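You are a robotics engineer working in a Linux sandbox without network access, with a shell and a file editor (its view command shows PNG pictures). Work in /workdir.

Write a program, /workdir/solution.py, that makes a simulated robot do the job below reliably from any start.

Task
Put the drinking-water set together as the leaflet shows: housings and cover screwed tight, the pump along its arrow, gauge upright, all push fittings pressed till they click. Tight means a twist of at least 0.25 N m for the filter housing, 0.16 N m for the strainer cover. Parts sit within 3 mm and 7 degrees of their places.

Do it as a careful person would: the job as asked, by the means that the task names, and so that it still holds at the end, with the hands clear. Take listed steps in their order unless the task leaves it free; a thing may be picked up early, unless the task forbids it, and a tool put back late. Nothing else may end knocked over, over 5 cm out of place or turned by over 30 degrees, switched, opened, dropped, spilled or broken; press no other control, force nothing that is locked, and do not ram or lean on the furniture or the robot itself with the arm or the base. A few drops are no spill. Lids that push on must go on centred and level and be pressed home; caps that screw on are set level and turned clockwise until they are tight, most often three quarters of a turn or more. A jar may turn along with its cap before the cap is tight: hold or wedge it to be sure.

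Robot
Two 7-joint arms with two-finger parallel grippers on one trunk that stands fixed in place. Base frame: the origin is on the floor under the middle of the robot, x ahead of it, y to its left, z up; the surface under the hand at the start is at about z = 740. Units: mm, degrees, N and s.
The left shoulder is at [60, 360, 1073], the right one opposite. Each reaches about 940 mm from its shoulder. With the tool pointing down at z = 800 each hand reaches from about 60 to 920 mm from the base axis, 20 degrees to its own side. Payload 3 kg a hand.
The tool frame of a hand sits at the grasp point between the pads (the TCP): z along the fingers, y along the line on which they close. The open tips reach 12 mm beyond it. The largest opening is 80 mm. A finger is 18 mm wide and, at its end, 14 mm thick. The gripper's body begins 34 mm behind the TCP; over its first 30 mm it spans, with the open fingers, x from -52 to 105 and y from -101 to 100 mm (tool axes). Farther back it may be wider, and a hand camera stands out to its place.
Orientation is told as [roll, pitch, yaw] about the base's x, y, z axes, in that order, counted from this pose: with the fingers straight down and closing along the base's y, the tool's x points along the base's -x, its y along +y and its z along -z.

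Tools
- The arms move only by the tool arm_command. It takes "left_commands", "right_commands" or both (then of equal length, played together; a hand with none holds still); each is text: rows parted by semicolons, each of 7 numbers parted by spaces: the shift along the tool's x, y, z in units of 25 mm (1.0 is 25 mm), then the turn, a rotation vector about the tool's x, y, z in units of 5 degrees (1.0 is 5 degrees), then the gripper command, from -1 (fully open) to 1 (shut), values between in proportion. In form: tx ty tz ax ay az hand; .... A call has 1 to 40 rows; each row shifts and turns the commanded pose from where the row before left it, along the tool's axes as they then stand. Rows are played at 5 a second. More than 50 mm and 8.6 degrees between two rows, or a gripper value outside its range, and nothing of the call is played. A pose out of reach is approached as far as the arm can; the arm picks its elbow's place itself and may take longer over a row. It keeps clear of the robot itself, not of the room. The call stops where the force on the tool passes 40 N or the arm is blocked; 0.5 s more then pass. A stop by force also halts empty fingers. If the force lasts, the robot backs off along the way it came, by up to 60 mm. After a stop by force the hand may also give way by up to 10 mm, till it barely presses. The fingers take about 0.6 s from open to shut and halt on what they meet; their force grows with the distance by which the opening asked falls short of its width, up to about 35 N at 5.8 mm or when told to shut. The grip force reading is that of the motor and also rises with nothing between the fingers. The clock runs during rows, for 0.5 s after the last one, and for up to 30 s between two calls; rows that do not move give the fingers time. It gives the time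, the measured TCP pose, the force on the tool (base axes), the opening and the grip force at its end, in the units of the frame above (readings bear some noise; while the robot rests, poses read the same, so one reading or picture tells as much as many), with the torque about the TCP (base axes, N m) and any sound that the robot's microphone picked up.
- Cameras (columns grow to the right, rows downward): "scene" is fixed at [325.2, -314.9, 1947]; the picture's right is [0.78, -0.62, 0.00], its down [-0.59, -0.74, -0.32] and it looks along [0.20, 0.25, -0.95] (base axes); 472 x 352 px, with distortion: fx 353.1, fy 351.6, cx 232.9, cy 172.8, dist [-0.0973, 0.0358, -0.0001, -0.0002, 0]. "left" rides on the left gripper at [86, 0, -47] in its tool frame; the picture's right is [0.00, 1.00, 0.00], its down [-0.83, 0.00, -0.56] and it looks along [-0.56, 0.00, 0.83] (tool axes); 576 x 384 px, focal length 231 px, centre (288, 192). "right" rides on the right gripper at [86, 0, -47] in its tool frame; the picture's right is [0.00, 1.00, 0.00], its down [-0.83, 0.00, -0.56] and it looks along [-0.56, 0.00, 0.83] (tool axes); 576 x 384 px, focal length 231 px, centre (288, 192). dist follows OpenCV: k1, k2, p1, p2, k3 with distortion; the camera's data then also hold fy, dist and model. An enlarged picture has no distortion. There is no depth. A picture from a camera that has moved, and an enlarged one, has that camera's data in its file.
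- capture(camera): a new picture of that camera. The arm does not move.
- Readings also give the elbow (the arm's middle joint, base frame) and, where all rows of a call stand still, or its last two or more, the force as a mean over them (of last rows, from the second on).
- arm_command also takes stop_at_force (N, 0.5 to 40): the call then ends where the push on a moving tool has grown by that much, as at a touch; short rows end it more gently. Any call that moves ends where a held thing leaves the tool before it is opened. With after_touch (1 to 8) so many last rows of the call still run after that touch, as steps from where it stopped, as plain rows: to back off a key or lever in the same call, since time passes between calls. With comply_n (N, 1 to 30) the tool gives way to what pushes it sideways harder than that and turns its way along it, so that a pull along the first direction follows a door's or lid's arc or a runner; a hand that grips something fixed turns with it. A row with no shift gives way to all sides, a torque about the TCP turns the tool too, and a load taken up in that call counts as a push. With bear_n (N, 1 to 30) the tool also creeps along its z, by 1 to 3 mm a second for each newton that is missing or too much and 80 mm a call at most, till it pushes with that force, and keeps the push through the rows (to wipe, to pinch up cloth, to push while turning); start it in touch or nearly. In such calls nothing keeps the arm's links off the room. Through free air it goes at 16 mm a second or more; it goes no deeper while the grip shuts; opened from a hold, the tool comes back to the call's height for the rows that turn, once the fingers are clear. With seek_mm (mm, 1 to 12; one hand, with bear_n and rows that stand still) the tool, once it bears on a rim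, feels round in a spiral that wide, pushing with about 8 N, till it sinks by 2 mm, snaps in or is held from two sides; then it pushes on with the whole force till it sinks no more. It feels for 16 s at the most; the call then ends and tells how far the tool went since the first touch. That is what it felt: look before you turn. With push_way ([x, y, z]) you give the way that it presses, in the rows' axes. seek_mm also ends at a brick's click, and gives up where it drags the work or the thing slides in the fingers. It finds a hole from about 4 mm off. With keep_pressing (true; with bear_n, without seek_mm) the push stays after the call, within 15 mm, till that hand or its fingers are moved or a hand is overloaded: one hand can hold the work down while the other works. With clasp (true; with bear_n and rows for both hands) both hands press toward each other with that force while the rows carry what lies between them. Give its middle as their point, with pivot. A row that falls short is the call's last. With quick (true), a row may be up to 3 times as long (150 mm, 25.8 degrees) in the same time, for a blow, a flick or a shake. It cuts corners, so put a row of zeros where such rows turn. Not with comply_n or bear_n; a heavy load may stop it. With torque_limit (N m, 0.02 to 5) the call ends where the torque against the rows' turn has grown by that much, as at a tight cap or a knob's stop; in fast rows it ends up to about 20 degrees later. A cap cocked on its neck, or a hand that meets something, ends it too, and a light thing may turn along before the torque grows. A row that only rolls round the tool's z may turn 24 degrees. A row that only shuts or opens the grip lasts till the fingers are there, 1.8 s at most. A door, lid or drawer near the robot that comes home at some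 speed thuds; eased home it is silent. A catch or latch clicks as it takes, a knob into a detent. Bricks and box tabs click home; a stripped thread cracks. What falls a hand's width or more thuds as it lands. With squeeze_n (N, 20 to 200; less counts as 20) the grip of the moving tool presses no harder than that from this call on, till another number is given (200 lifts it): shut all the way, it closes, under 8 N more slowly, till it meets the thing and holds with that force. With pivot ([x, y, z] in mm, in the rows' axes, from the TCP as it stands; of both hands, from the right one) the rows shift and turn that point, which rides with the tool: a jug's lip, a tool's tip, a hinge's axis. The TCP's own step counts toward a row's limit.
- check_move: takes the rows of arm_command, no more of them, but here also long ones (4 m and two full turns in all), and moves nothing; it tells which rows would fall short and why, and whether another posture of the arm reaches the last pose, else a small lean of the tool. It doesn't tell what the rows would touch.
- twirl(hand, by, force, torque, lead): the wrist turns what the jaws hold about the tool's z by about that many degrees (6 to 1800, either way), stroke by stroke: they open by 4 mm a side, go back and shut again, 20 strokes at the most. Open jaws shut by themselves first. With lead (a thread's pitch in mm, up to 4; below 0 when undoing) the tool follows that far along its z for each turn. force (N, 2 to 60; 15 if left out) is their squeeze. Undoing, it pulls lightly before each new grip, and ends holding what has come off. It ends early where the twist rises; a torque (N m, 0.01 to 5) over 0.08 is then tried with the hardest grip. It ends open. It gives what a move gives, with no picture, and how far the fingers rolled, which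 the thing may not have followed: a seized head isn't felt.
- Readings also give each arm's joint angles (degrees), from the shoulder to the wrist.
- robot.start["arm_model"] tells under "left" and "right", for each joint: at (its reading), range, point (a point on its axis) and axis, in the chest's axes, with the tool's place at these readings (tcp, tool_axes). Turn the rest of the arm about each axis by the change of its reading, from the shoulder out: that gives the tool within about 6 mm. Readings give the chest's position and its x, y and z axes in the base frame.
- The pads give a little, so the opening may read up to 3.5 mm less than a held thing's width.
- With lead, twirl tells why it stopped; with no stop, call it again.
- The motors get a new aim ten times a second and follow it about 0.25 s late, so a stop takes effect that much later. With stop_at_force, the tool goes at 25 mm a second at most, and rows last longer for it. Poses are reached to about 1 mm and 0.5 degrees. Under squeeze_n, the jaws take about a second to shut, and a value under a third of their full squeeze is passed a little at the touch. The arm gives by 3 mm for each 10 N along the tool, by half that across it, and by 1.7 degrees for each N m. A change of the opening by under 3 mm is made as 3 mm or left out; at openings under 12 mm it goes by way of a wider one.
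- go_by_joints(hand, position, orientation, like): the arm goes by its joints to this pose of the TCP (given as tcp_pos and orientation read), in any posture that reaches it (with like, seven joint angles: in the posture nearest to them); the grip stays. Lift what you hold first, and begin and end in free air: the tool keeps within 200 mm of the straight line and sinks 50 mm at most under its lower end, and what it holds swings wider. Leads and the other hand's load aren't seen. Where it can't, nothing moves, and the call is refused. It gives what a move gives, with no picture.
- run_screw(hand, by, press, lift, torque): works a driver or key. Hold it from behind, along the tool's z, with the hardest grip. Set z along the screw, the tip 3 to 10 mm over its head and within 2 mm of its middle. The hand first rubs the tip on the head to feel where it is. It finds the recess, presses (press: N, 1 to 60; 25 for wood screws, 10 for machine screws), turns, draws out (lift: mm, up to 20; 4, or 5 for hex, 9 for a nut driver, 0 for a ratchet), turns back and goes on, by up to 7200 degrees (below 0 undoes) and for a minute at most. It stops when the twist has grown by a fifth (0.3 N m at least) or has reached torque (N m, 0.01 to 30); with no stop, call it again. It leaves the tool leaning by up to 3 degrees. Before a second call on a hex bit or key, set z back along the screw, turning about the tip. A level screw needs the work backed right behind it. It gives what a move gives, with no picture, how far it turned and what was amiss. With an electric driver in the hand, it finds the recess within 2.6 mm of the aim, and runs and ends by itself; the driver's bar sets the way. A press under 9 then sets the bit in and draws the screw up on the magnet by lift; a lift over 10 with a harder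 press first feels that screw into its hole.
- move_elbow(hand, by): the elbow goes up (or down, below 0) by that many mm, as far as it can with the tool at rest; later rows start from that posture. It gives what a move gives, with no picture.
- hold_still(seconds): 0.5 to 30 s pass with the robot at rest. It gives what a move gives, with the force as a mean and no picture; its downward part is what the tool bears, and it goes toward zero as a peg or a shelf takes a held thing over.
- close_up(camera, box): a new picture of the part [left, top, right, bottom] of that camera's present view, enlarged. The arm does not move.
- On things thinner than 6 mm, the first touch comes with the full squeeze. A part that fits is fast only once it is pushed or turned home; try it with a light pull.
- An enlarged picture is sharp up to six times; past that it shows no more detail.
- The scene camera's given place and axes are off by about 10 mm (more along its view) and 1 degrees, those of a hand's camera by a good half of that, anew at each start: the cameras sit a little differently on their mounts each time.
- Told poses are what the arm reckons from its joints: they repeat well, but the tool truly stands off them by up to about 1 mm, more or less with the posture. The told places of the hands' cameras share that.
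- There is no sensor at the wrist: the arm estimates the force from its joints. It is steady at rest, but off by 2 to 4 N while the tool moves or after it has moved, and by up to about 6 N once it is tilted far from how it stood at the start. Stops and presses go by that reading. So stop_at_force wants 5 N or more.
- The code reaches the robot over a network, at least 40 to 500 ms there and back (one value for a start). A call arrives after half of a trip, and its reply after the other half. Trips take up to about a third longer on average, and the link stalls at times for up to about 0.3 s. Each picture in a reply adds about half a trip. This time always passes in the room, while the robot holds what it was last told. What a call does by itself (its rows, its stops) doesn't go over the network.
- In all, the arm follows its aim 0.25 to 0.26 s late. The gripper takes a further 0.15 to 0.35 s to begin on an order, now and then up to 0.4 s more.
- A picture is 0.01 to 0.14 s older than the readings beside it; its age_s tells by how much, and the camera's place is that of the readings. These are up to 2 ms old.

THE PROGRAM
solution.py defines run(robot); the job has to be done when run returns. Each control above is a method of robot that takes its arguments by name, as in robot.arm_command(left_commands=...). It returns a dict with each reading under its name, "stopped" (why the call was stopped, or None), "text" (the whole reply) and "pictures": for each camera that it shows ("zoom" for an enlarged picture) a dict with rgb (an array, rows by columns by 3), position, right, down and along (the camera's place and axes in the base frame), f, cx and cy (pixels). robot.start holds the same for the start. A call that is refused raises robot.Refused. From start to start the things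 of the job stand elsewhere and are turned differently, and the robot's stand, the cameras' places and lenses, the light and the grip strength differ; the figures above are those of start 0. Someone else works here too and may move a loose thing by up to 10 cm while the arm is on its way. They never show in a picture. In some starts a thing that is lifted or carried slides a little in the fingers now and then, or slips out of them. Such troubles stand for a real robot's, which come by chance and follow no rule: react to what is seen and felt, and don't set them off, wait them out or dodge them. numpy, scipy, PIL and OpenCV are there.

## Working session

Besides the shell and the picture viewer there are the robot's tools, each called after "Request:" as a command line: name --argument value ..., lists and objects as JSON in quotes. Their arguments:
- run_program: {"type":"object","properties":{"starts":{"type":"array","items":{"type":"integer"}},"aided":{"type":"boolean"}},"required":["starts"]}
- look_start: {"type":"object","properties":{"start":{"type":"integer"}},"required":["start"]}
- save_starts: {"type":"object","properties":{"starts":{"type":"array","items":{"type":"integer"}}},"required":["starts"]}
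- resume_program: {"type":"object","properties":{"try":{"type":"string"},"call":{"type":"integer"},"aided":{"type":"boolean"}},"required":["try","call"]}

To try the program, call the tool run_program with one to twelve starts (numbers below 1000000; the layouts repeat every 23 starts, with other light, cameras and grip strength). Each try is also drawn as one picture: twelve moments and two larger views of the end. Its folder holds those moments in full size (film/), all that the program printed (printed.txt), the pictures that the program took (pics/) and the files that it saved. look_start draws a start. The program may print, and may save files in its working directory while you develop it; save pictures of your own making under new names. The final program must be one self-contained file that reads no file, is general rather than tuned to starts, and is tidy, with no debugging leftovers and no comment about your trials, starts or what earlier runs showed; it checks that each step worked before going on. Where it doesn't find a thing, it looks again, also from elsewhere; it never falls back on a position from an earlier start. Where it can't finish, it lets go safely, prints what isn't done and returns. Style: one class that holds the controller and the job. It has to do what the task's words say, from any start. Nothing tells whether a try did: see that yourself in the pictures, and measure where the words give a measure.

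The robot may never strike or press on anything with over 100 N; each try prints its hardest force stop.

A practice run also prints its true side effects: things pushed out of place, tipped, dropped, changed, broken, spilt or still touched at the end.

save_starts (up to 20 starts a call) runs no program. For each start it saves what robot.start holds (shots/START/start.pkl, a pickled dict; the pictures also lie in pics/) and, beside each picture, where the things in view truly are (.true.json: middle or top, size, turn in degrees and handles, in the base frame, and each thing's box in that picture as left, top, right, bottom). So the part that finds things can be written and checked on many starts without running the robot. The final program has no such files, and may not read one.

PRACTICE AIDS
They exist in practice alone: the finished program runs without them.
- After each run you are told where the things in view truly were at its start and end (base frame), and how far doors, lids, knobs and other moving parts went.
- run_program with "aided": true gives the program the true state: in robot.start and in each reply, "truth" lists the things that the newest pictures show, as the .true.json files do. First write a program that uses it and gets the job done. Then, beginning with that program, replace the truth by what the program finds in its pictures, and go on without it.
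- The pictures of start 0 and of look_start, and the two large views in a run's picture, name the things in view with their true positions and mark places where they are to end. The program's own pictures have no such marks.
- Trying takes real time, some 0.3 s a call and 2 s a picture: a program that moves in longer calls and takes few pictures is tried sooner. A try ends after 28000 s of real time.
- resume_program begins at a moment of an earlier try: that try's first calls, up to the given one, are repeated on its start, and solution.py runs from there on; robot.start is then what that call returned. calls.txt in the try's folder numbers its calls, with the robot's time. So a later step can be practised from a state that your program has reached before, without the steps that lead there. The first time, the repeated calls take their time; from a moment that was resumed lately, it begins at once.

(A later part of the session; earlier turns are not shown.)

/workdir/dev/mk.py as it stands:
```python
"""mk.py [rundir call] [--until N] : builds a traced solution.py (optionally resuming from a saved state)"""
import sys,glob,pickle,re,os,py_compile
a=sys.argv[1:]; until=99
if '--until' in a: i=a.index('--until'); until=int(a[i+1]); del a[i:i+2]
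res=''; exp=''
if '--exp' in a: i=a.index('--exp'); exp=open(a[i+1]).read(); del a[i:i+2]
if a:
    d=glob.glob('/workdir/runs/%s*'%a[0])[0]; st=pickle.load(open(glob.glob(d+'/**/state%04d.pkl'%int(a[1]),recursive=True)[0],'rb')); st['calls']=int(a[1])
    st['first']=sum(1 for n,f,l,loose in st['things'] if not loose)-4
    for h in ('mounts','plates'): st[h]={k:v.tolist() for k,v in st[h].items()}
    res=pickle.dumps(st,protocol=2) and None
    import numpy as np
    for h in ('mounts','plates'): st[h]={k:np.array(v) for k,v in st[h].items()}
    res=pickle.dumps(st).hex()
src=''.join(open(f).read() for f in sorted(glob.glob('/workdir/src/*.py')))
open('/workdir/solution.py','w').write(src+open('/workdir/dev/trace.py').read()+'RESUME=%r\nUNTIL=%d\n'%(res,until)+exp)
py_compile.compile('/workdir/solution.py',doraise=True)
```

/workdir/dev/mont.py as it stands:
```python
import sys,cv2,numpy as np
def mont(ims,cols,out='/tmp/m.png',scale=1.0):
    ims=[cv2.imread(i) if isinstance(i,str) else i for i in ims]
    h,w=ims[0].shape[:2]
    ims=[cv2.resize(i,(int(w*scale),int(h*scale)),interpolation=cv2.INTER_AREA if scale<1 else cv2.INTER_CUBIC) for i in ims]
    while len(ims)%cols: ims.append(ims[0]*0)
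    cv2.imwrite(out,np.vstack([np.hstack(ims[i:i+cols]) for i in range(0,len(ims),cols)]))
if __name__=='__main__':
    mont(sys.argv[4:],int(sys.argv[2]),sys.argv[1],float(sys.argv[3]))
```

Request:
resume_program --try "046_start19" --call 116

```text
start 19: the program ran to its end; ended at 239 s after 20 calls; force stops 0; side effects: none; picture: runs/048_start19/film.png
truly, at the start (base frame, mm): seal ring middle [575.0, 188.0, 750.0], turned -94.0 degrees; white cartridge middle [778.0, -179.0, 775.0], turned 65.0 degrees; seal ring middle [665.0, 182.0, 750.0], turned -94.0 degrees; black cartridge middle [479.0, 207.0, 775.0], turned 172.0 degrees; seal ring middle [755.0, 177.0, 750.0], turned -94.0 degrees; orange cartridge middle [481.0, -149.0, 775.0], turned 53.0 degrees; strainer mesh middle [734.0, 77.0, 757.0], turned 101.0 degrees; filter housing middle [784.0, -432.0, 768.0], turned 156.0 degrees; filter housing middle [740.0, -671.0, 768.0], turned -73.0 degrees; filter housing middle [434.0, -30.0, 768.0], turned 173.0 degrees; strainer cover middle [709.0, 12.0, 760.0], turned 123.0 degrees; water pump middle [695.0, -552.0, 765.0], turned -85.0 degrees; link pipe middle [471.0, -371.0, 748.0], turned 149.0 degrees; blue hose tail middle [652.0, -442.0, 752.0], turned -77.0 degrees; link pipe middle [443.0, -586.0, 748.0], turned 75.0 degrees; green hose tail middle [808.0, -373.0, 749.0], turned -13.0 degrees
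truly, at the end (base frame, mm): seal ring middle [711.0, -339.0, 766.0], turned 161.0 degrees; white cartridge middle [778.0, -179.0, 775.0], turned 65.0 degrees; seal ring middle [712.0, -251.0, 766.0], turned 148.0 degrees; black cartridge middle [479.0, 207.0, 775.0], turned 172.0 degrees; seal ring middle [713.0, -162.0, 766.0], turned -103.0 degrees; strainer mesh middle [734.0, 77.0, 757.0], turned 101.0 degrees; filter housing middle [784.0, -432.0, 768.0], turned 156.0 degrees; filter housing middle [740.0, -671.0, 768.0], turned -73.0 degrees; filter housing middle [434.0, -30.0, 768.0], turned 173.0 degrees; strainer cover middle [709.0, 12.0, 760.0], turned 123.0 degrees; water pump middle [695.0, -552.0, 765.0], turned -85.0 degrees; link pipe middle [471.0, -371.0, 748.0], turned 149.0 degrees; blue hose tail middle [652.0, -442.0, 752.0], turned -77.0 degrees; link pipe middle [443.0, -586.0, 748.0], turned 75.0 degrees; green hose tail middle [808.0, -373.0, 749.0], turned -13.0 degrees; pressure gauge middle [834.0, -596.0, 760.0], turned 171.0 degrees
True
cpu 1 calls 109
```

```bash
cd /workdir; cat runs/048_start19/trace.txt | cut -c1-200; ls runs/048_start19/*.jpg; python3 dev/mont.py /tmp/m.png 3 1 runs/048_start19/f0*.jpg
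```

```text
[ 715.  -243.8  800.2] 36.5
  > tuck t=218 c=92 
    fit pic1  score 0.25 n161 [ 0.   1.9 -0.2 -0.2 -0.   0. ]
    . arm_command {'stop_at_force': 9} c=98 t=225.2 tcp [ 712.8 -249.4  798.5] F [ 0.3 -0.4  2.4] w 47.5 heard None rolled None STOP the force on the tool changed by as much as was 
    fit pic2  score 0.16 n141 [ 1.5  1.4  0.6 -0.   0.1 -0. ]
    fit pic3  score 0.68 n146 [ 0.4 -0.7  0.1 -0.  -0.3  0. ]
  < tuck True
< fasten True [ 0.1 -0.   0. ]
True
cpu 1 calls 109
runs/048_start19/f001_1.jpg
runs/048_start19/f002_2.jpg
runs/048_start19/f003_3.jpg
```

View /tmp/m.png

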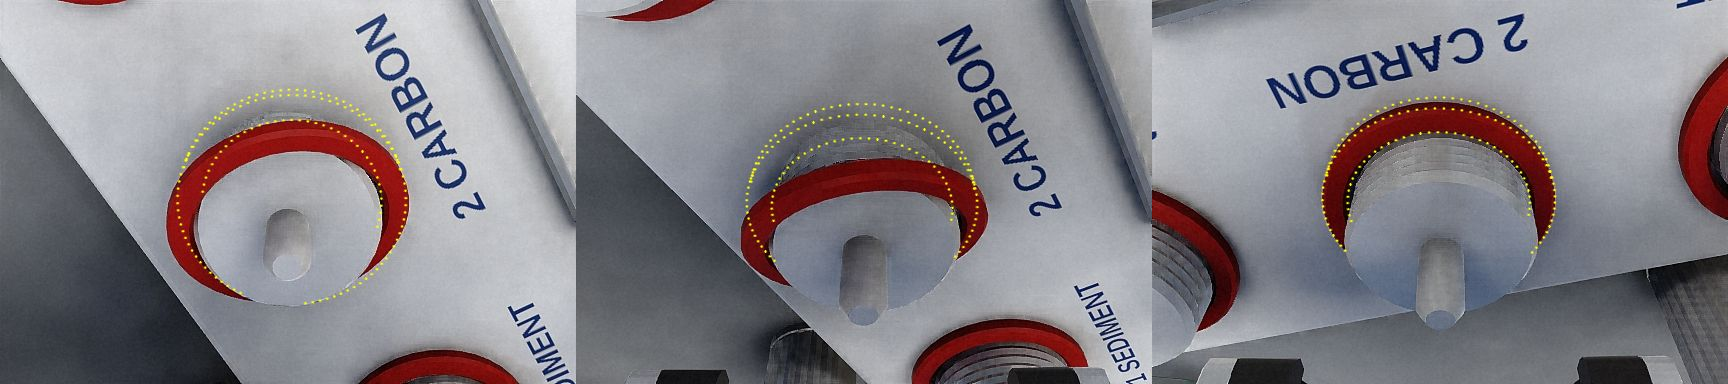

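```bash
cd /workdir; sleep 330; cat /tmp/sim_b.txt | cut -c1-330; echo; head -22 /tmp/sim_a.txt | cut -c1-250
```

```text
1 45s  || fiho:L0>0(8) skew11 fiho:R11hr>11hr(15) lipi:R18h>18h(8) blta:R0>0(7)
2 30s  fiho:R15r>0(11) || fiho:L35h>55l(6). stco:L6h>21h(11) lipi:R42h>48l(5). lipi:R34h>56l(5).
3 44s  blta:R0>0(9) stme:R30h>30h(8) || fiho:R35h>55l(5). skew17 fiho:R33hr>23h(19) stco:R0>0(7) lipi:R50h>40l(5). lipi:R0>0(8)
4 31s  || seri:L15h>15h(10). seri:L0>0(8). seri:L0>0(8). fiho:R36h>55l(5). fiho:R0>0(10) stco:L50hr>42l(7). blta:R0>0(7) skew11 grta:L4h>4h(13)
5 26s  lipi:R18h>18h(11) || fiho:L50hr>42l(6). fiho:R0>0(9) stco:L50hr>42l(6). lipi:L50h>40l(5). lipi:R0>0(9) blta:R18h>18h(10)
6 19s  skew15 fiho:L48h>42l(16) || fiho:L35l>55h(5). lipi:R50h>40l(5). blta:R0>0(7)
7 53s  || seri:L15h>15h(10). seri:L15l>15l(8). seri:L15h>15h(8). fiho:L15r>0(10) fiho:R29hr>25h(13) lipi:R34h>56l(6). blta:L34h>56l(6). gaga:R0>0(16)
8 33s  stco:R30h>0(12) || seri:L15h>15h(20) seri:R0>0(8). fiho:R0>0(8) fiho:R15r>0(10) lipi:R50h>40l(5). blta:R18h>18h(7) grta:R34h>56l(5).
9 42s  || fiho:R0>0(8) fiho:R0>0(7) stco:L29lr>65h(11). blta:R18h>18h(8) skew8 grta:R3>12h(13)
10 34s  || fiho:R0>0(8) fiho:R0>0(7) stme:L45h>45h(8). stco:L0>0(8) pupu:R48h>48h(14) lipi:R0>0(11) blta:L0>15h(11)
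11 23s  || fiho:L0>0(7) fiho:R35h>55l(5). fiho:R0>0(8) stco:L0>15h(10) lipi:R50h>40l(5). lipi:R50h>40l(5). blta:R18h>18h(8)
12 32s  || seri:L30h>30h(5). fiho:R35l>55h(5). fiho:L35h>35h(13) stco:L35h>55l(5). lipi:R34h>56l(5). blta:R0>0(10) grta:R34h>56l(6).
13 24s  pupu:R15h>15h(8) || fiho:R0>0(8) fiho:R0>0(8)
14 23s  || seri:L0>0(9). seri:L0>0(8). fiho:R0>0(8) fiho:L0>0(9) pupu:R48h>48h(9). blta:R0>0(10)
15 42s  skew25 fiho:L39hr>39hr(20) || fiho:L25h>25h(10) lipi:R0>0(9) blta:R8h>8h(12)
16 60s  || fiho:R0>0(10) fiho:R23lr>12l(16) lipi:R0>0(10) blta:L0>15h(10) skew4 grta:R1>16h(13)
17 30s  || fiho:R50hr>42l(7). stco:L25l>65h(8). blta:R18h>18h(7) grta:R42h>48l(5).
18 28s  || fiho:L48hr>43l(11). fiho:L29lr>65h(10). blta:R0>0(7)
19 20s  || seri:L0>0(20) seri:R0>0(8). fiho:R48h>42l(5). fiho:R0>0(7) stco:R25l>65h(7). lipi:R42h>48l(5). blta:R0>0(11) FAIL grtaFalse

1 45s  || fiho:L0>0(8) skew3 fiho:R10hr>10hr(15) lipi:R18h>18h(8) blta:R0>0(7)
2 55s  || fiho:L35h>55l(5). stco:L8h>23h(12) fiho:R12h>12h(13) lipi:R42h>48l(5). lipi:R34h>56l(5).
3 124s  blta:R0>0(9) || fiho:R35h>55l(5). skew13 fiho:R31hr>18h(19) stco:L0>0(7) lipi:R50h>40l(5). lipi:R0>0(8)
4 44s  || seri:L15h>15h(10). seri:L0>0(8). seri:L0>0(8). fiho:R36h>55l(5). fiho:R0>0(10) stco:L50hr>42l(7). blta:R0>0(7) skew12 grta:L1>14h(13)
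5 31s  lipi:R18h>18h(11) || fiho:L50hr>42l(7). fiho:R0>0(9) stco:L50hr>42l(6). lipi:L50h>40l(5). lipi:R0>0(9) blta:R18h>18h(10)
6 33s  || skew15 fiho:L19r>4(19) lipi:R50h>40l(5). blta:R0>0(7)
7 55s  || seri:L15h>15h(10). seri:L15l>15l(8). seri:L15h>15h(8). fiho:L15r>0(10) fiho:R29hr>25h(13) lipi:R34h>56l(6). blta:L34h>56l(6). gaga:R0>0(16)
8 36s  stco:R30h>0(12) || seri:L15h>15h(20) seri:R0>0(8). fiho:R0>0(8) fiho:R15r>0(9) lipi:R50h>40l(5). blta:R18h>18h(7)
9 49s  || fiho:R0>0(8) fiho:R0>0(7) stco:L29lr>65h(11). blta:R18h>18h(8) skew8 grta:R4l>11h(13)
10 37s  || fiho:R48h>42l(7). fiho:R0>0(7) stme:L45h>45h(8). stco:L0>0(8) pupu:R48h>48h(14) lipi:R0>0(10) blta:L0>15h(11)
11 24s  || seri:L0>0(11). fiho:R35h>55l(5). fiho:R0>0(8) stco:L0>15h(10) lipi:R50h>40l(5). lipi:R50h>40l(5). blta:R0>0(7)
12 34s  || seri:L30h>30h(5). fiho:R35l>55h(5). fiho:L50hr>48h(14) stco:L35h>55l(5). lipi:R34h>56l(5). blta:R0>0(10) grta:R34h>56l(6).
13 25s  pupu:R15h>15h(8) || fiho:R0>0(8) fiho:R0>0(8)
14 28s  || seri:L0>0(9). seri:L0>0(8). fiho:R0>0(8) fiho:L0>0(9) pupu:R48h>48h(9). blta:R18h>18h(9)
15 34s  skew28 fiho:L45hr>44h(20) || fiho:L25h>25h(10) lipi:R0>0(9) blta:R15h>0(12)
16 62s  || fiho:R25h>65l(10). fiho:R29hr>20hr(15) lipi:R0>0(10) blta:L0>15h(10) skew4 grta:R1>16h(13)
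17 23s  || fiho:R50hr>42l(7). stco:L25l>65h(8). blta:R50h>40l(7).
18 28s  || fiho:L50hr>41l(10). fiho:L29lr>65h(10). blta:R0>0(7)
19 23s  || seri:L0>0(20) seri:R0>0(8). fiho:R48h>42l(5). fiho:R0>0(7) stco:R25l>65h(7). lipi:R42h>48l(5). blta:R0>0(11) FAIL grtaFalse
20 24s  fiho:R27h>27h(13) || fiho:L35l>55h(5). lipi:R40h>40h(10) blta:R0>0(9)
21 70s  stco:R25l>25l(12) || fiho:R48h>42l(5). fiho:R0>0(8) fiho:L22hr>16h(15) skew2 blta:R12l>3(12) grta:R50h>40l(5).
22 31s  lipi:R0>0(14) stco:R25h>25h(10) || seri:L30h>30h(5). fiho:R35h>55l(5). fiho:L25h>25h(11) lipi:R34l>56h(6). blta:R0>0(8)
```

```bash
cd /workdir; python3 dev/mk.py
```

```text
(no output)
```

Request:
run_program --starts '[26,42,27,32,28,35]'

```text
start 26: the program ran to its end; ended at 1887 s after 1091 calls; force stops 0; side effects: none; picture: runs/049_start26/film.png
truly, at the start (base frame, mm): seal ring middle [504.0, 277.0, 750.0], turned -94.0 degrees; white cartridge middle [783.0, 74.0, 775.0], turned 47.0 degrees; seal ring middle [593.0, 270.0, 750.0], turned -94.0 degrees; black cartridge middle [885.0, 61.0, 775.0], turned -104.0 degrees; seal ring middle [683.0, 264.0, 750.0], turned -94.0 degrees; orange cartridge middle [588.0, 370.0, 775.0], turned -143.0 degrees; strainer mesh middle [832.0, -19.0, 757.0], turned -96.0 degrees; filter housing middle [727.0, -426.0, 768.0], turned -162.0 degrees; filter housing middle [931.0, -503.0, 768.0], turned -98.0 degrees; filter housing middle [526.0, 164.0, 768.0], turned -157.0 degrees; strainer cover middle [504.0, 24.0, 760.0], turned -138.0 degrees; water pump middle [442.0, -488.0, 765.0], turned 123.0 degrees; link pipe middle [472.0, -266.0, 748.0], turned -47.0 degrees; blue hose tail middle [802.0, -218.0, 749.0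], turned 119.0 degrees; link pipe middle [806.0, -310.0, 748.0], turned 92.0 degrees; green hose tail middle [376.0, -380.0, 749.0], turned 124.0 degrees
truly, at the end (base frame, mm): seal ring middle [711.0, -239.0, 766.0], turned 178.0 degrees; white cartridge middle [712.0, -63.0, 819.0], turned 26.0 degrees; seal ring middle [712.0, -150.0, 766.0], turned 84.0 degrees; black cartridge middle [711.0, -150.0, 819.0], turned -45.0 degrees; seal ring middle [711.0, -63.0, 766.0], turned -165.0 degrees; orange cartridge middle [713.0, -238.0, 819.0], turned 23.0 degrees; strainer mesh middle [625.0, -13.0, 795.0], turned 129.0 degrees; filter housing middle [712.0, -150.0, 821.0], turned -121.0 degrees; filter housing middle [712.0, -238.0, 821.0], turned -40.0 degrees; filter housing middle [712.0, -62.0, 821.0], turned 88.0 degrees; strainer cover middle [625.0, -13.0, 792.0], turned 135.0 degrees; water pump middle [625.0, -150.0, 789.0], turned -90.0 degrees; link pipe middle [625.0, -95.0, 820.0], turned 90.0 degrees; blue hose tail middle [712.0, 2.0, 794.0], turned -14.0 degrees; link pipe middle [625.0, -206.0, 820.0], turned 90.0 degrees; green hose tail middle [712.0, -302.0, 794.0], turned -165.0 degrees
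looking for the seal ring
the filter housing sits badly in the fingers
looking for the filter housing
not done: seal ring
cpu 139 calls 1091

start 42: the program ran to its end; ended at 1674 s after 850 calls; force stops 0; side effects: none; picture: runs/049_start42/film.png
truly, at the start (base frame, mm): seal ring middle [575.0, 188.0, 750.0], turned -94.0 degrees; white cartridge middle [778.0, -179.0, 775.0], turned 65.0 degrees; seal ring middle [665.0, 182.0, 750.0], turned -94.0 degrees; black cartridge middle [479.0, 207.0, 775.0], turned 172.0 degrees; seal ring middle [755.0, 177.0, 750.0], turned -94.0 degrees; orange cartridge middle [481.0, -149.0, 775.0], turned 53.0 degrees; strainer mesh middle [734.0, 76.0, 757.0], turned 101.0 degrees; filter housing middle [784.0, -432.0, 768.0], turned 156.0 degrees; filter housing middle [740.0, -671.0, 768.0], turned -73.0 degrees; filter housing middle [434.0, -30.0, 768.0], turned 173.0 degrees; strainer cover middle [709.0, 12.0, 760.0], turned 123.0 degrees; water pump middle [695.0, -552.0, 765.0], turned -85.0 degrees; link pipe middle [471.0, -371.0, 748.0], turned 149.0 degrees; blue hose tail middle [652.0, -442.0, 752.0], turned -77.0 degrees; link pipe middle [443.0, -586.0, 748.0], turned 75.0 degrees; green hose tail middle [808.0, -373.0, 749.0], turned -13.0 degrees
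truly, at the end (base frame, mm): seal ring middle [712.0, -337.0, 766.0], turned 127.0 degrees; white cartridge middle [712.0, -163.0, 819.0], turned 91.0 degrees; seal ring middle [712.0, -162.0, 766.0], turned -178.0 degrees; black cartridge middle [712.0, -249.0, 819.0], turned 120.0 degrees; seal ring middle [713.0, -250.0, 766.0], turned 153.0 degrees; orange cartridge middle [712.0, -338.0, 819.0], turned 35.0 degrees; strainer mesh middle [626.0, -113.0, 795.0], turned 4.0 degrees; filter housing middle [712.0, -250.0, 821.0], turned -65.0 degrees; filter housing middle [712.0, -338.0, 822.0], turned -124.0 degrees; filter housing middle [712.0, -162.0, 822.0], turned -56.0 degrees; strainer cover middle [625.0, -113.0, 792.0], turned 107.0 degrees; water pump middle [625.0, -250.0, 789.0], turned -90.0 degrees; link pipe middle [625.0, -306.0, 820.0], turned 90.0 degrees; blue hose tail middle [712.0, -98.0, 794.0], turned 91.0 degrees; link pipe middle [625.0, -195.0, 820.0], turned 90.0 degrees; green hose tail middle [712.0, -402.0, 794.0], turned 61.0 degrees
the arm was stopped: stopped in row 4 (right hand): the held thing left the tool; the commanded pose is now the measured one
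looking for the filter housing
looking for the blue hose tail
looking for the green hose tail
the set is together
cpu 99 calls 850

start 27: the program ran to its end; ended at 1637 s after 837 calls; force stops 1, the hardest at 40 N; side effects: none; picture: runs/049_start27/film.png
truly, at the start (base frame, mm): seal ring middle [617.0, 395.0, 750.0], turned -86.0 degrees; white cartridge middle [504.0, 344.0, 775.0], turned 174.0 degrees; seal ring middle [707.0, 401.0, 750.0], turned -86.0 degrees; black cartridge middle [481.0, -42.0, 775.0], turned 144.0 degrees; seal ring middle [797.0, 407.0, 750.0], turned -86.0 degrees; orange cartridge middle [774.0, 115.0, 775.0], turned 66.0 degrees; strainer mesh middle [687.0, 284.0, 757.0], turned -107.0 degrees; filter housing middle [875.0, -382.0, 768.0], turned -104.0 degrees; filter housing middle [762.0, -288.0, 768.0], turned 3.0 degrees; filter housing middle [866.0, 267.0, 768.0], turned 36.0 degrees; strainer cover middle [541.0, 0.0, 760.0], turned 89.0 degrees; water pump middle [710.0, -511.0, 765.0], turned 84.0 degrees; link pipe middle [445.0, -287.0, 748.0], turned 172.0 degrees; blue hose tail middle [787.0, -542.0, 749.0], turned 7.0 degrees; link pipe middle [689.0, -380.0, 748.0], turned 124.0 degrees; green hose tail middle [573.0, -182.0, 749.0], turned 164.0 degrees
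truly, at the end (base frame, mm): seal ring middle [713.0, -139.0, 766.0], turned 65.0 degrees; white cartridge middle [713.0, 38.0, 819.0], turned 84.0 degrees; seal ring middle [712.0, 37.0, 766.0], turned -157.0 degrees; black cartridge middle [712.0, -50.0, 819.0], turned 83.0 degrees; seal ring middle [712.0, -51.0, 766.0], turned -170.0 degrees; orange cartridge middle [713.0, -138.0, 819.0], turned 37.0 degrees; strainer mesh middle [625.0, 88.0, 795.0], turned -112.0 degrees; filter housing middle [712.0, -138.0, 822.0], turned -79.0 degrees; filter housing middle [712.0, -50.0, 822.0], turned -58.0 degrees; filter housing middle [712.0, 38.0, 821.0], turned 72.0 degrees; strainer cover middle [625.0, 87.0, 792.0], turned 78.0 degrees; water pump middle [625.0, -50.0, 789.0], turned -90.0 degrees; link pipe middle [625.0, 5.0, 820.0], turned 90.0 degrees; blue hose tail middle [712.0, 102.0, 794.0], turned -5.0 degrees; link pipe middle [625.0, -106.0, 820.0], turned 90.0 degrees; green hose tail middle [712.0, -202.0, 794.0], turned -110.0 degrees
looking for the green hose tail
the set is together
cpu 79 calls 837

start 32: the program ran to its end; ended at 1393 s after 809 calls; force stops 0; side effects: none; picture: runs/049_start32/film.png
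truly, at the start (base frame, mm): seal ring middle [502.0, 344.0, 750.0], turned -84.0 degrees; white cartridge middle [823.0, 114.0, 775.0], turned 50.0 degrees; seal ring middle [592.0, 353.0, 750.0], turned -84.0 degrees; black cartridge middle [448.0, 420.0, 775.0], turned -97.0 degrees; seal ring middle [681.0, 362.0, 750.0], turned -84.0 degrees; orange cartridge middle [642.0, 187.0, 775.0], turned 45.0 degrees; strainer mesh middle [531.0, 11.0, 757.0], turned -178.0 degrees; filter housing middle [795.0, -279.0, 768.0], turned -1.0 degrees; filter housing middle [731.0, -467.0, 768.0], turned -26.0 degrees; filter housing middle [851.0, 257.0, 768.0], turned -47.0 degrees; strainer cover middle [862.0, 380.0, 760.0], turned 101.0 degrees; water pump middle [809.0, -133.0, 765.0], turned 105.0 degrees; link pipe middle [458.0, -538.0, 748.0], turned -13.0 degrees; blue hose tail middle [364.0, -390.0, 749.0], turned 106.0 degrees; link pipe middle [442.0, -180.0, 748.0], turned -105.0 degrees; green hose tail middle [730.0, -243.0, 749.0], turned -104.0 degrees
truly, at the end (base frame, mm): seal ring middle [713.0, -50.0, 766.0], turned 101.0 degrees; white cartridge middle [713.0, 38.0, 819.0], turned 90.0 degrees; seal ring middle [712.0, 39.0, 766.0], turned -172.0 degrees; black cartridge middle [713.0, -50.0, 819.0], turned 99.0 degrees; seal ring middle [713.0, -138.0, 766.0], turned 78.0 degrees; orange cartridge middle [713.0, -138.0, 819.0], turned -138.0 degrees; strainer mesh middle [626.0, 87.0, 795.0], turned -140.0 degrees; filter housing middle [712.0, -138.0, 822.0], turned -61.0 degrees; filter housing middle [712.0, -50.0, 821.0], turned -60.0 degrees; filter housing middle [712.0, 38.0, 821.0], turned -137.0 degrees; water pump middle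 [625.0, -50.0, 789.0], turned -90.0 degrees; link pipe middle [625.0, 5.0, 820.0], turned 90.0 degrees; blue hose tail middle [712.0, 102.0, 794.0], turned -17.0 degrees; link pipe middle [625.0, -106.0, 820.0], turned 90.0 degrees; green hose tail middle [712.0, -202.0, 794.0], turned -25.0 degrees; pressure gauge middle [625.0, -190.0, 790.0], turned -90.0 degrees
looking for the green hose tail
the set is together
cpu 82 calls 809

start 28: the program ran to its end; ended at 1617 s after 853 calls; force stops 0; side effects: none; picture: runs/049_start28/film.png
truly, at the start (base frame, mm): seal ring middle [567.0, 483.0, 750.0], turned -97.0 degrees; white cartridge middle [473.0, 324.0, 775.0], turned -73.0 degrees; seal ring middle [657.0, 472.0, 750.0], turned -97.0 degrees; black cartridge middle [498.0, 3.0, 775.0], turned -108.0 degrees; seal ring middle [746.0, 461.0, 750.0], turned -97.0 degrees; orange cartridge middle [493.0, 210.0, 775.0], turned -170.0 degrees; strainer mesh middle [848.0, 365.0, 757.0], turned 148.0 degrees; filter housing middle [686.0, -338.0, 768.0], turned -147.0 degrees; filter housing middle [752.0, -422.0, 768.0], turned -11.0 degrees; filter housing middle [846.0, 428.0, 768.0], turned 6.0 degrees; strainer cover middle [708.0, 305.0, 760.0], turned 28.0 degrees; water pump middle [445.0, -165.0, 765.0], turned 101.0 degrees; link pipe middle [820.0, -55.0, 748.0], turned 89.0 degrees; blue hose tail middle [515.0, -64.0, 749.0], turned 8.0 degrees; link pipe middle [755.0, -202.0, 748.0], turned -88.0 degrees; green hose tail middle [479.0, -440.0, 749.0], turned -6.0 degrees
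truly, at the end (base frame, mm): seal ring middle [712.0, 51.0, 766.0], turned 161.0 degrees; white cartridge middle [712.0, 138.0, 819.0], turned -171.0 degrees; seal ring middle [711.0, -38.0, 766.0], turned -172.0 degrees; black cartridge middle [712.0, 50.0, 819.0], turned -72.0 degrees; seal ring middle [712.0, 137.0, 766.0], turned -152.0 degrees; orange cartridge middle [712.0, -37.0, 819.0], turned 81.0 degrees; strainer mesh middle [625.0, 188.0, 795.0], turned -138.0 degrees; filter housing middle [712.0, -38.0, 822.0], turned -73.0 degrees; filter housing middle [712.0, 50.0, 821.0], turned -146.0 degrees; filter housing middle [712.0, 138.0, 821.0], turned 57.0 degrees; strainer cover middle [625.0, 187.0, 792.0], turned 75.0 degrees; water pump middle [625.0, 50.0, 789.0], turned -90.0 degrees; link pipe middle [625.0, -6.0, 820.0], turned 90.0 degrees; blue hose tail middle [712.0, 202.0, 794.0], turned -8.0 degrees; link pipe middle [625.0, 105.0, 820.0], turned 90.0 degrees; green hose tail middle [712.0, -102.0, 794.0], turned -161.0 degrees
looking for the link pipe
the set is together
cpu 79 calls 853

start 35: the program ran to its end; ended at 1506 s after 892 calls; force stops 0; side effects: none; picture: runs/049_start35/film.png
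truly, at the start (base frame, mm): seal ring middle [638.0, 411.0, 750.0], turned -99.0 degrees; white cartridge middle [595.0, 205.0, 775.0], turned -51.0 degrees; seal ring middle [727.0, 397.0, 750.0], turned -99.0 degrees; black cartridge middle [469.0, 139.0, 775.0], turned 102.0 degrees; seal ring middle [816.0, 383.0, 750.0], turned -99.0 degrees; orange cartridge middle [454.0, 13.0, 775.0], turned -32.0 degrees; strainer mesh middle [656.0, 301.0, 757.0], turned 11.0 degrees; filter housing middle [827.0, -300.0, 792.0], turned -85.0 degrees; filter housing middle [817.0, -200.0, 768.0], turned 43.0 degrees; filter housing middle [816.0, 48.0, 768.0], turned 98.0 degrees; strainer cover middle [509.0, -63.0, 760.0], turned 140.0 degrees; water pump middle [800.0, -468.0, 765.0], turned 175.0 degrees; link pipe middle [461.0, -162.0, 748.0], turned 19.0 degrees; blue hose tail middle [659.0, -440.0, 749.0], turned -172.0 degrees; link pipe middle [709.0, -351.0, 748.0], turned 166.0 degrees; green hose tail middle [703.0, -284.0, 749.0], turned -79.0 degrees
truly, at the end (base frame, mm): seal ring middle [713.0, -138.0, 766.0], turned 87.0 degrees; white cartridge middle [712.0, 37.0, 819.0], turned -52.0 degrees; seal ring middle [712.0, 39.0, 766.0], turned 159.0 degrees; black cartridge middle [713.0, -50.0, 819.0], turned 38.0 degrees; seal ring middle [712.0, -50.0, 766.0], turned -158.0 degrees; orange cartridge middle [712.0, -137.0, 819.0], turned -75.0 degrees; strainer mesh middle [625.0, 87.0, 795.0], turned -3.0 degrees; filter housing middle [712.0, 38.0, 821.0], turned -58.0 degrees; filter housing middle [712.0, -50.0, 821.0], turned -65.0 degrees; filter housing middle [712.0, -138.0, 821.0], turned -89.0 degrees; strainer cover middle [625.0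, 87.0, 795.0], turned 91.0 degrees; water pump middle [625.0, -50.0, 789.0], turned -90.0 degrees; link pipe middle [625.0, 5.0, 820.0], turned 90.0 degrees; blue hose tail middle [712.0, 102.0, 794.0], turned -18.0 degrees; link pipe middle [625.0, -106.0, 820.0], turned 90.0 degrees; green hose tail middle [712.0, -202.0, 794.0], turned -164.0 degrees
the arm was stopped: stopped (left hand): the held thing left the tool; the commanded pose is now the measured one
looking for the black cartridge
the arm was stopped: stopped (right hand): the held thing left the tool; the commanded pose is now the measured one
looking for the orange cartridge
looking for the strainer cover
not done: strainer cover
cpu 85 calls 892
```

```bash
cd /workdir; cat dev/an.py; python3 dev/an.py 049 | cut -c1-220
```

```text
"""an.py RUN [start..]: anomalies in the traces"""
import sys,glob,re
for d in sorted(glob.glob('/workdir/runs/%s_start*'%sys.argv[1])):
    if len(sys.argv)>2 and d.split('start')[-1] not in sys.argv[2:]: continue
    print('=====',d); L=open(d+'/trace.txt').read().split('\n'); step=''
    for i,l in enumerate(L):
        s=l.strip(); show=False
        if s.startswith('> mount'): step=' '.join(s.split()[4:6])
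        if 'STOP' in s and not re.search('STOP (None|the force on the tool changed|the twist at the wrist rose)',s): show=True; s=re.sub(r' heard None| rolled None','',s)
        if re.match(r'(< (take|lower|fasten|mount|screw|press|tuck) (False|None)|> (seek|shove|replan|look_round|set_down)|< seek|REFUSED|Trace|  File|\w*Error)',s): show=True
        if s and not re.match(r'[<>.]|fit |match |calib|.*: in place',s) and not l.startswith('    '): show=True
        if 'heard' in s and not re.search('heard (None|snap )',s): show=True
        if show: print('%4d [%s] %s'%(i+1,step,s[:190]))
===== /workdir/runs/049_start26
  85 [0 seal] < tuck False
  86 [0 seal] > seek t=233 c=147 seal ring
  87 [0 seal] looking for the seal ring
  88 [0 seal] > look_round t=233 c=147 [ 711.9 -238.   740. ]
  95 [0 seal] < seek True [ 711.9 -238.   763.9] ax[  0.  -0. 100.] yaw-90
  96 [0 seal] < fasten False [ 0.5 -0.   1.5]
  97 [0 seal] < mount False
 228 [7 filter] < take False [358.7  91.9 768. ] ax[ 50. -86.   0.] yaw-60 w 77.5
 246 [7 filter] < lower False off [ 0.7 -0.6 80.4] F [-3.  -0.8 -1.4]
 255 [7 filter] < lower False off [ 0.5 -0.5 80.2] F [-2.5 -1.3 -1.7]
 264 [7 filter] < lower False off [-0.5  0.3 80.1] F [-0.1 -0.8 -1.3]
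 265 [7 filter] > replan_held t=734 c=440 grip off [-0.8 -0.  -0.5] [-0.2  2.  -0.3]
 273 [7 filter] < lower False off [ 0.  -0.6  3.8] F [-3.6 -2.1 -2.3]
 287 [7 filter] < lower False off [ 0.   0.5 76.9] F [-1.4 -1.  -0.4]
 296 [7 filter] < lower False off [ 0.8  0.5 76.2] F [-0.9 -1.3  1.3]
 305 [7 filter] < lower False off [ 0.1  0.5 76.4] F [-1.4 -1.   0.5]
 306 [7 filter] > replan_held t=857 c=499 grip off [ 0.2  0.1 -0.8] [ 0.1  0.3 -0. ]
 311 [7 filter] > replan_held t=866 c=503 grip off [  0.3  -0.1 -69. ] [179.9   0.    0.5]
 312 [7 filter] the filter housing sits badly in the fingers
 316 [7 filter] > set_down t=870 c=505
 319 [7 filter] > seek t=885 c=516 filter housing
 320 [7 filter] looking for the filter housing
 321 [7 filter] > look_round t=885 c=516 [564.5  84.9 740. ]
 323 [7 filter] > look_round t=892 c=521 [565.2  84.4 846. ]
 325 [7 filter] < seek False [565.3  84.4 846.2] ax[  -0.    0. -100.] yaw-173
 472 [11 pump] > replan_held t=1544 c=851 grip off [-0.2  0.1  5.7] [-0.6 -0.2  0.5]
 584 [16 gauge] < take False [ 673.1 -511.5  741.2] ax[  0.   0. 100.] yaw-43 w 58.0
 608 [16 gauge] not done: seal ring
 609 [16 gauge] cpu 139 calls 1091
===== /workdir/runs/049_start27
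 236 [8 filter] . twirl {'by': 200.0, 'force': 30, 'torque': 0.5, 'lead': 3.0} c=407 t=814.6 tcp [ 711.7 -137.9  858.4] F [-1.4 -1.2 -2.1] w 55.7 rolled 85.0 STOP the force on the tool passed its limit at 4
 400 [15 green] > seek t=1503 c=756 green hose tail
 401 [15 green] looking for the green hose tail
 402 [15 green] > look_round t=1503 c=756 [ 389.6 -131.8  740. ]
 404 [15 green] < seek False [ 388.9 -133.   749.2] ax[95. 31.  0.] yaw18
 405 [15 green] < take False [ 388.9 -133.   749.2] ax[95. 31.  0.] yaw18 w 79.5
 430 [16 gauge] < take False [ 548.  -556.4  741.3] ax[ -0.  -0. 100.] yaw129 w 58.3
 454 [16 gauge] the set is together
 455 [16 gauge] cpu 79 calls 837
===== /workdir/runs/049_start28
  47 [] > seek t=92 c=37 link pipe
  48 [] looking for the link pipe
  49 [] > look_round t=92 c=37 [801.5 -54.6 740. ]
  51 [] < seek False [ 798.6 -120.3  748. ] ax[100.  -2.  -0.] yaw144
  52 [] < take False [ 798.6 -120.3  748. ] ax[100.  -2.  -0.] yaw144 w 80.0
 443 [16 gauge] REFUSED go_by_joints it found no way there; nothing moved
 461 [16 gauge] the set is together
 462 [16 gauge] cpu 79 calls 853
===== /workdir/runs/049_start32
 395 [15 green] > seek t=1282 c=728 green hose tail
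 396 [15 green] looking for the green hose tail
 397 [15 green] > look_round t=1282 c=728 [491.8 -20.4 740. ]
 399 [15 green] < seek False [507.  -15.9 749.3] ax[-43.  90.   0.] yaw115
 400 [15 green] < take False [507.  -15.9 749.3] ax[-43.  90.   0.] yaw115 w 80.0
 445 [16 gauge] the set is together
 446 [16 gauge] cpu 82 calls 809
===== /workdir/runs/049_start35
 118 [4 black] . go_by_joints {} c=168 t=261.8 tcp [511.4 109.6 893.7] F [ 0.5  0.4 -0.5] w 20.7 STOP the held thing left the tool; the commanded pose
 119 [4 black] the arm was stopped: stopped (left hand): the held thing left the tool; the commanded pose is now the measured one
 120 [4 black] > seek t=263 c=169 black cartridge
 121 [4 black] looking for the black cartridge
 122 [4 black] > look_round t=263 c=169 [509.9 110.5 740. ]
 124 [4 black] > look_round t=269 c=174 [424.1 164.5 757. ]
 126 [4 black] < seek False [482.4 126.  757.1] ax[-83.  55.  -0.] yaw-34
 146 [5 orange] . go_by_joints {} c=220 t=329.0 tcp [536.  -13.1 891.4] F [ 2.2 -1.5 -2.3] w 16.9 heard thud STOP the held thing left the tool; the commanded pose
 147 [5 orange] the arm was stopped: stopped (right hand): the held thing left the tool; the commanded pose is now the measured one
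 148 [5 orange] > seek t=330 c=221 orange cartridge
 149 [5 orange] looking for the orange cartridge
 150 [5 orange] > look_round t=330 c=221 [531.6 -10.3 740. ]
 152 [5 orange] < seek False [498.9  -4.2 740. ] ax[  0.  -0. 100.] yaw21
 202 [7 filter] REFUSED go_by_joints it found no way there; nothing moved
 249 [8 filter] < take False [ 384.9 -123.6  767.7] ax[  0. 100.   0.] yaw90 w 78.3
 325 [10 strainer] < screw False
 326 [10 strainer] > seek t=1088 c=609 strainer cover
 327 [10 strainer] looking for the strainer cover
 328 [10 strainer] > look_round t=1088 c=609 [626.6  88.2 740. ]
 332 [10 strainer] < seek True [626.6  88.2 774.2] ax[  0.   0. 100.] yaw-90
 333 [10 strainer] < fasten False [ 0.9  1.3 10.4]
 334 [10 strainer] < mount False
 383 [13 link] REFUSED go_by_joints it found no way there; nothing moved
 469 [16 gauge] not done: strainer cover
 470 [16 gauge] cpu 85 calls 892
===== /workdir/runs/049_start42
  16 [] > look_round t=57 c=33 [ 812.4 -349.8  749.2]
  96 [2 seal] . arm_command {'stop_at_force': 7} c=134 t=262.5 tcp [ 711.  -249.2  809. ] F [ 0.5  1.1 -1.1] w 32.5 STOP the held thing left the tool; the commanded pose
 191 [7 filter] > replan_held t=564 c=293 grip off [-2.8  0.1  4.3] [-0.   2.7  0. ]
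 222 [8 filter] . arm_command {} c=353 t=713.5 tcp [ 740.  -672.5  898. ] F [ 0.7 -0.3 -0.2] w 0.0 STOP the held thing left the tool; the commanded pose
 223 [8 filter] the arm was stopped: stopped in row 4 (right hand): the held thing left the tool; the commanded pose is now the measured one
 224 [8 filter] > seek t=715 c=354 filter housing
 225 [8 filter] looking for the filter housing
 226 [8 filter] > look_round t=715 c=354 [ 755.6 -722.7  740. ]
 228 [8 filter] < seek False [ 743.3 -754.5  767.5] ax[-29.  96.   0.] yaw107
 332 [12 link] REFUSED go_by_joints it found no way there; nothing moved
 338 [12 link] < lower False off [-0.1 -0.6  7.3] F [-3.2  0.2  1. ]
 343 [12 link] . arm_command {'bear_n': 8, 'seek_mm': 4, 'push_way': [0.7360970871197342, -0.016537554278536624, 0.6766739152888389]} c=609 t=1241.7 tcp [ 614.9 -195.5  829.8] F [-4.2  2.1  3. ] w 69.4 STO
 379 [14 blue] < take False [ 674.9 -439.7  749.1] ax[-98. -20.  -0.] yaw12 w 56.7
 393 [14 blue] > seek t=1413 c=705 blue hose tail
 394 [14 blue] looking for the blue hose tail
 395 [14 blue] > look_round t=1413 c=705 [440.  143.5 740. ]
 397 [14 blue] < seek False [412.9 136.1 749. ] ax[ 73. -69.   0.] yaw-44
 398 [14 blue] < take False [412.9 136.1 749. ] ax[ 73. -69.   0.] yaw-44 w 79.4
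 422 [15 green] > seek t=1493 c=751 green hose tail
 423 [15 green] looking for the green hose tail
 424 [15 green] > look_round t=1493 c=751 [ 811.2 -349.6  740. ]
 426 [15 green] < seek False [ 819.5 -351.3  749. ] ax[   2. -100.   -0.] yaw92
 427 [15 green] < take False [ 819.5 -351.3  749. ] ax[   2. -100.   -0.] yaw92 w 80.0
 479 [16 gauge] the set is together
 480 [16 gauge] cpu 99 calls 850
```

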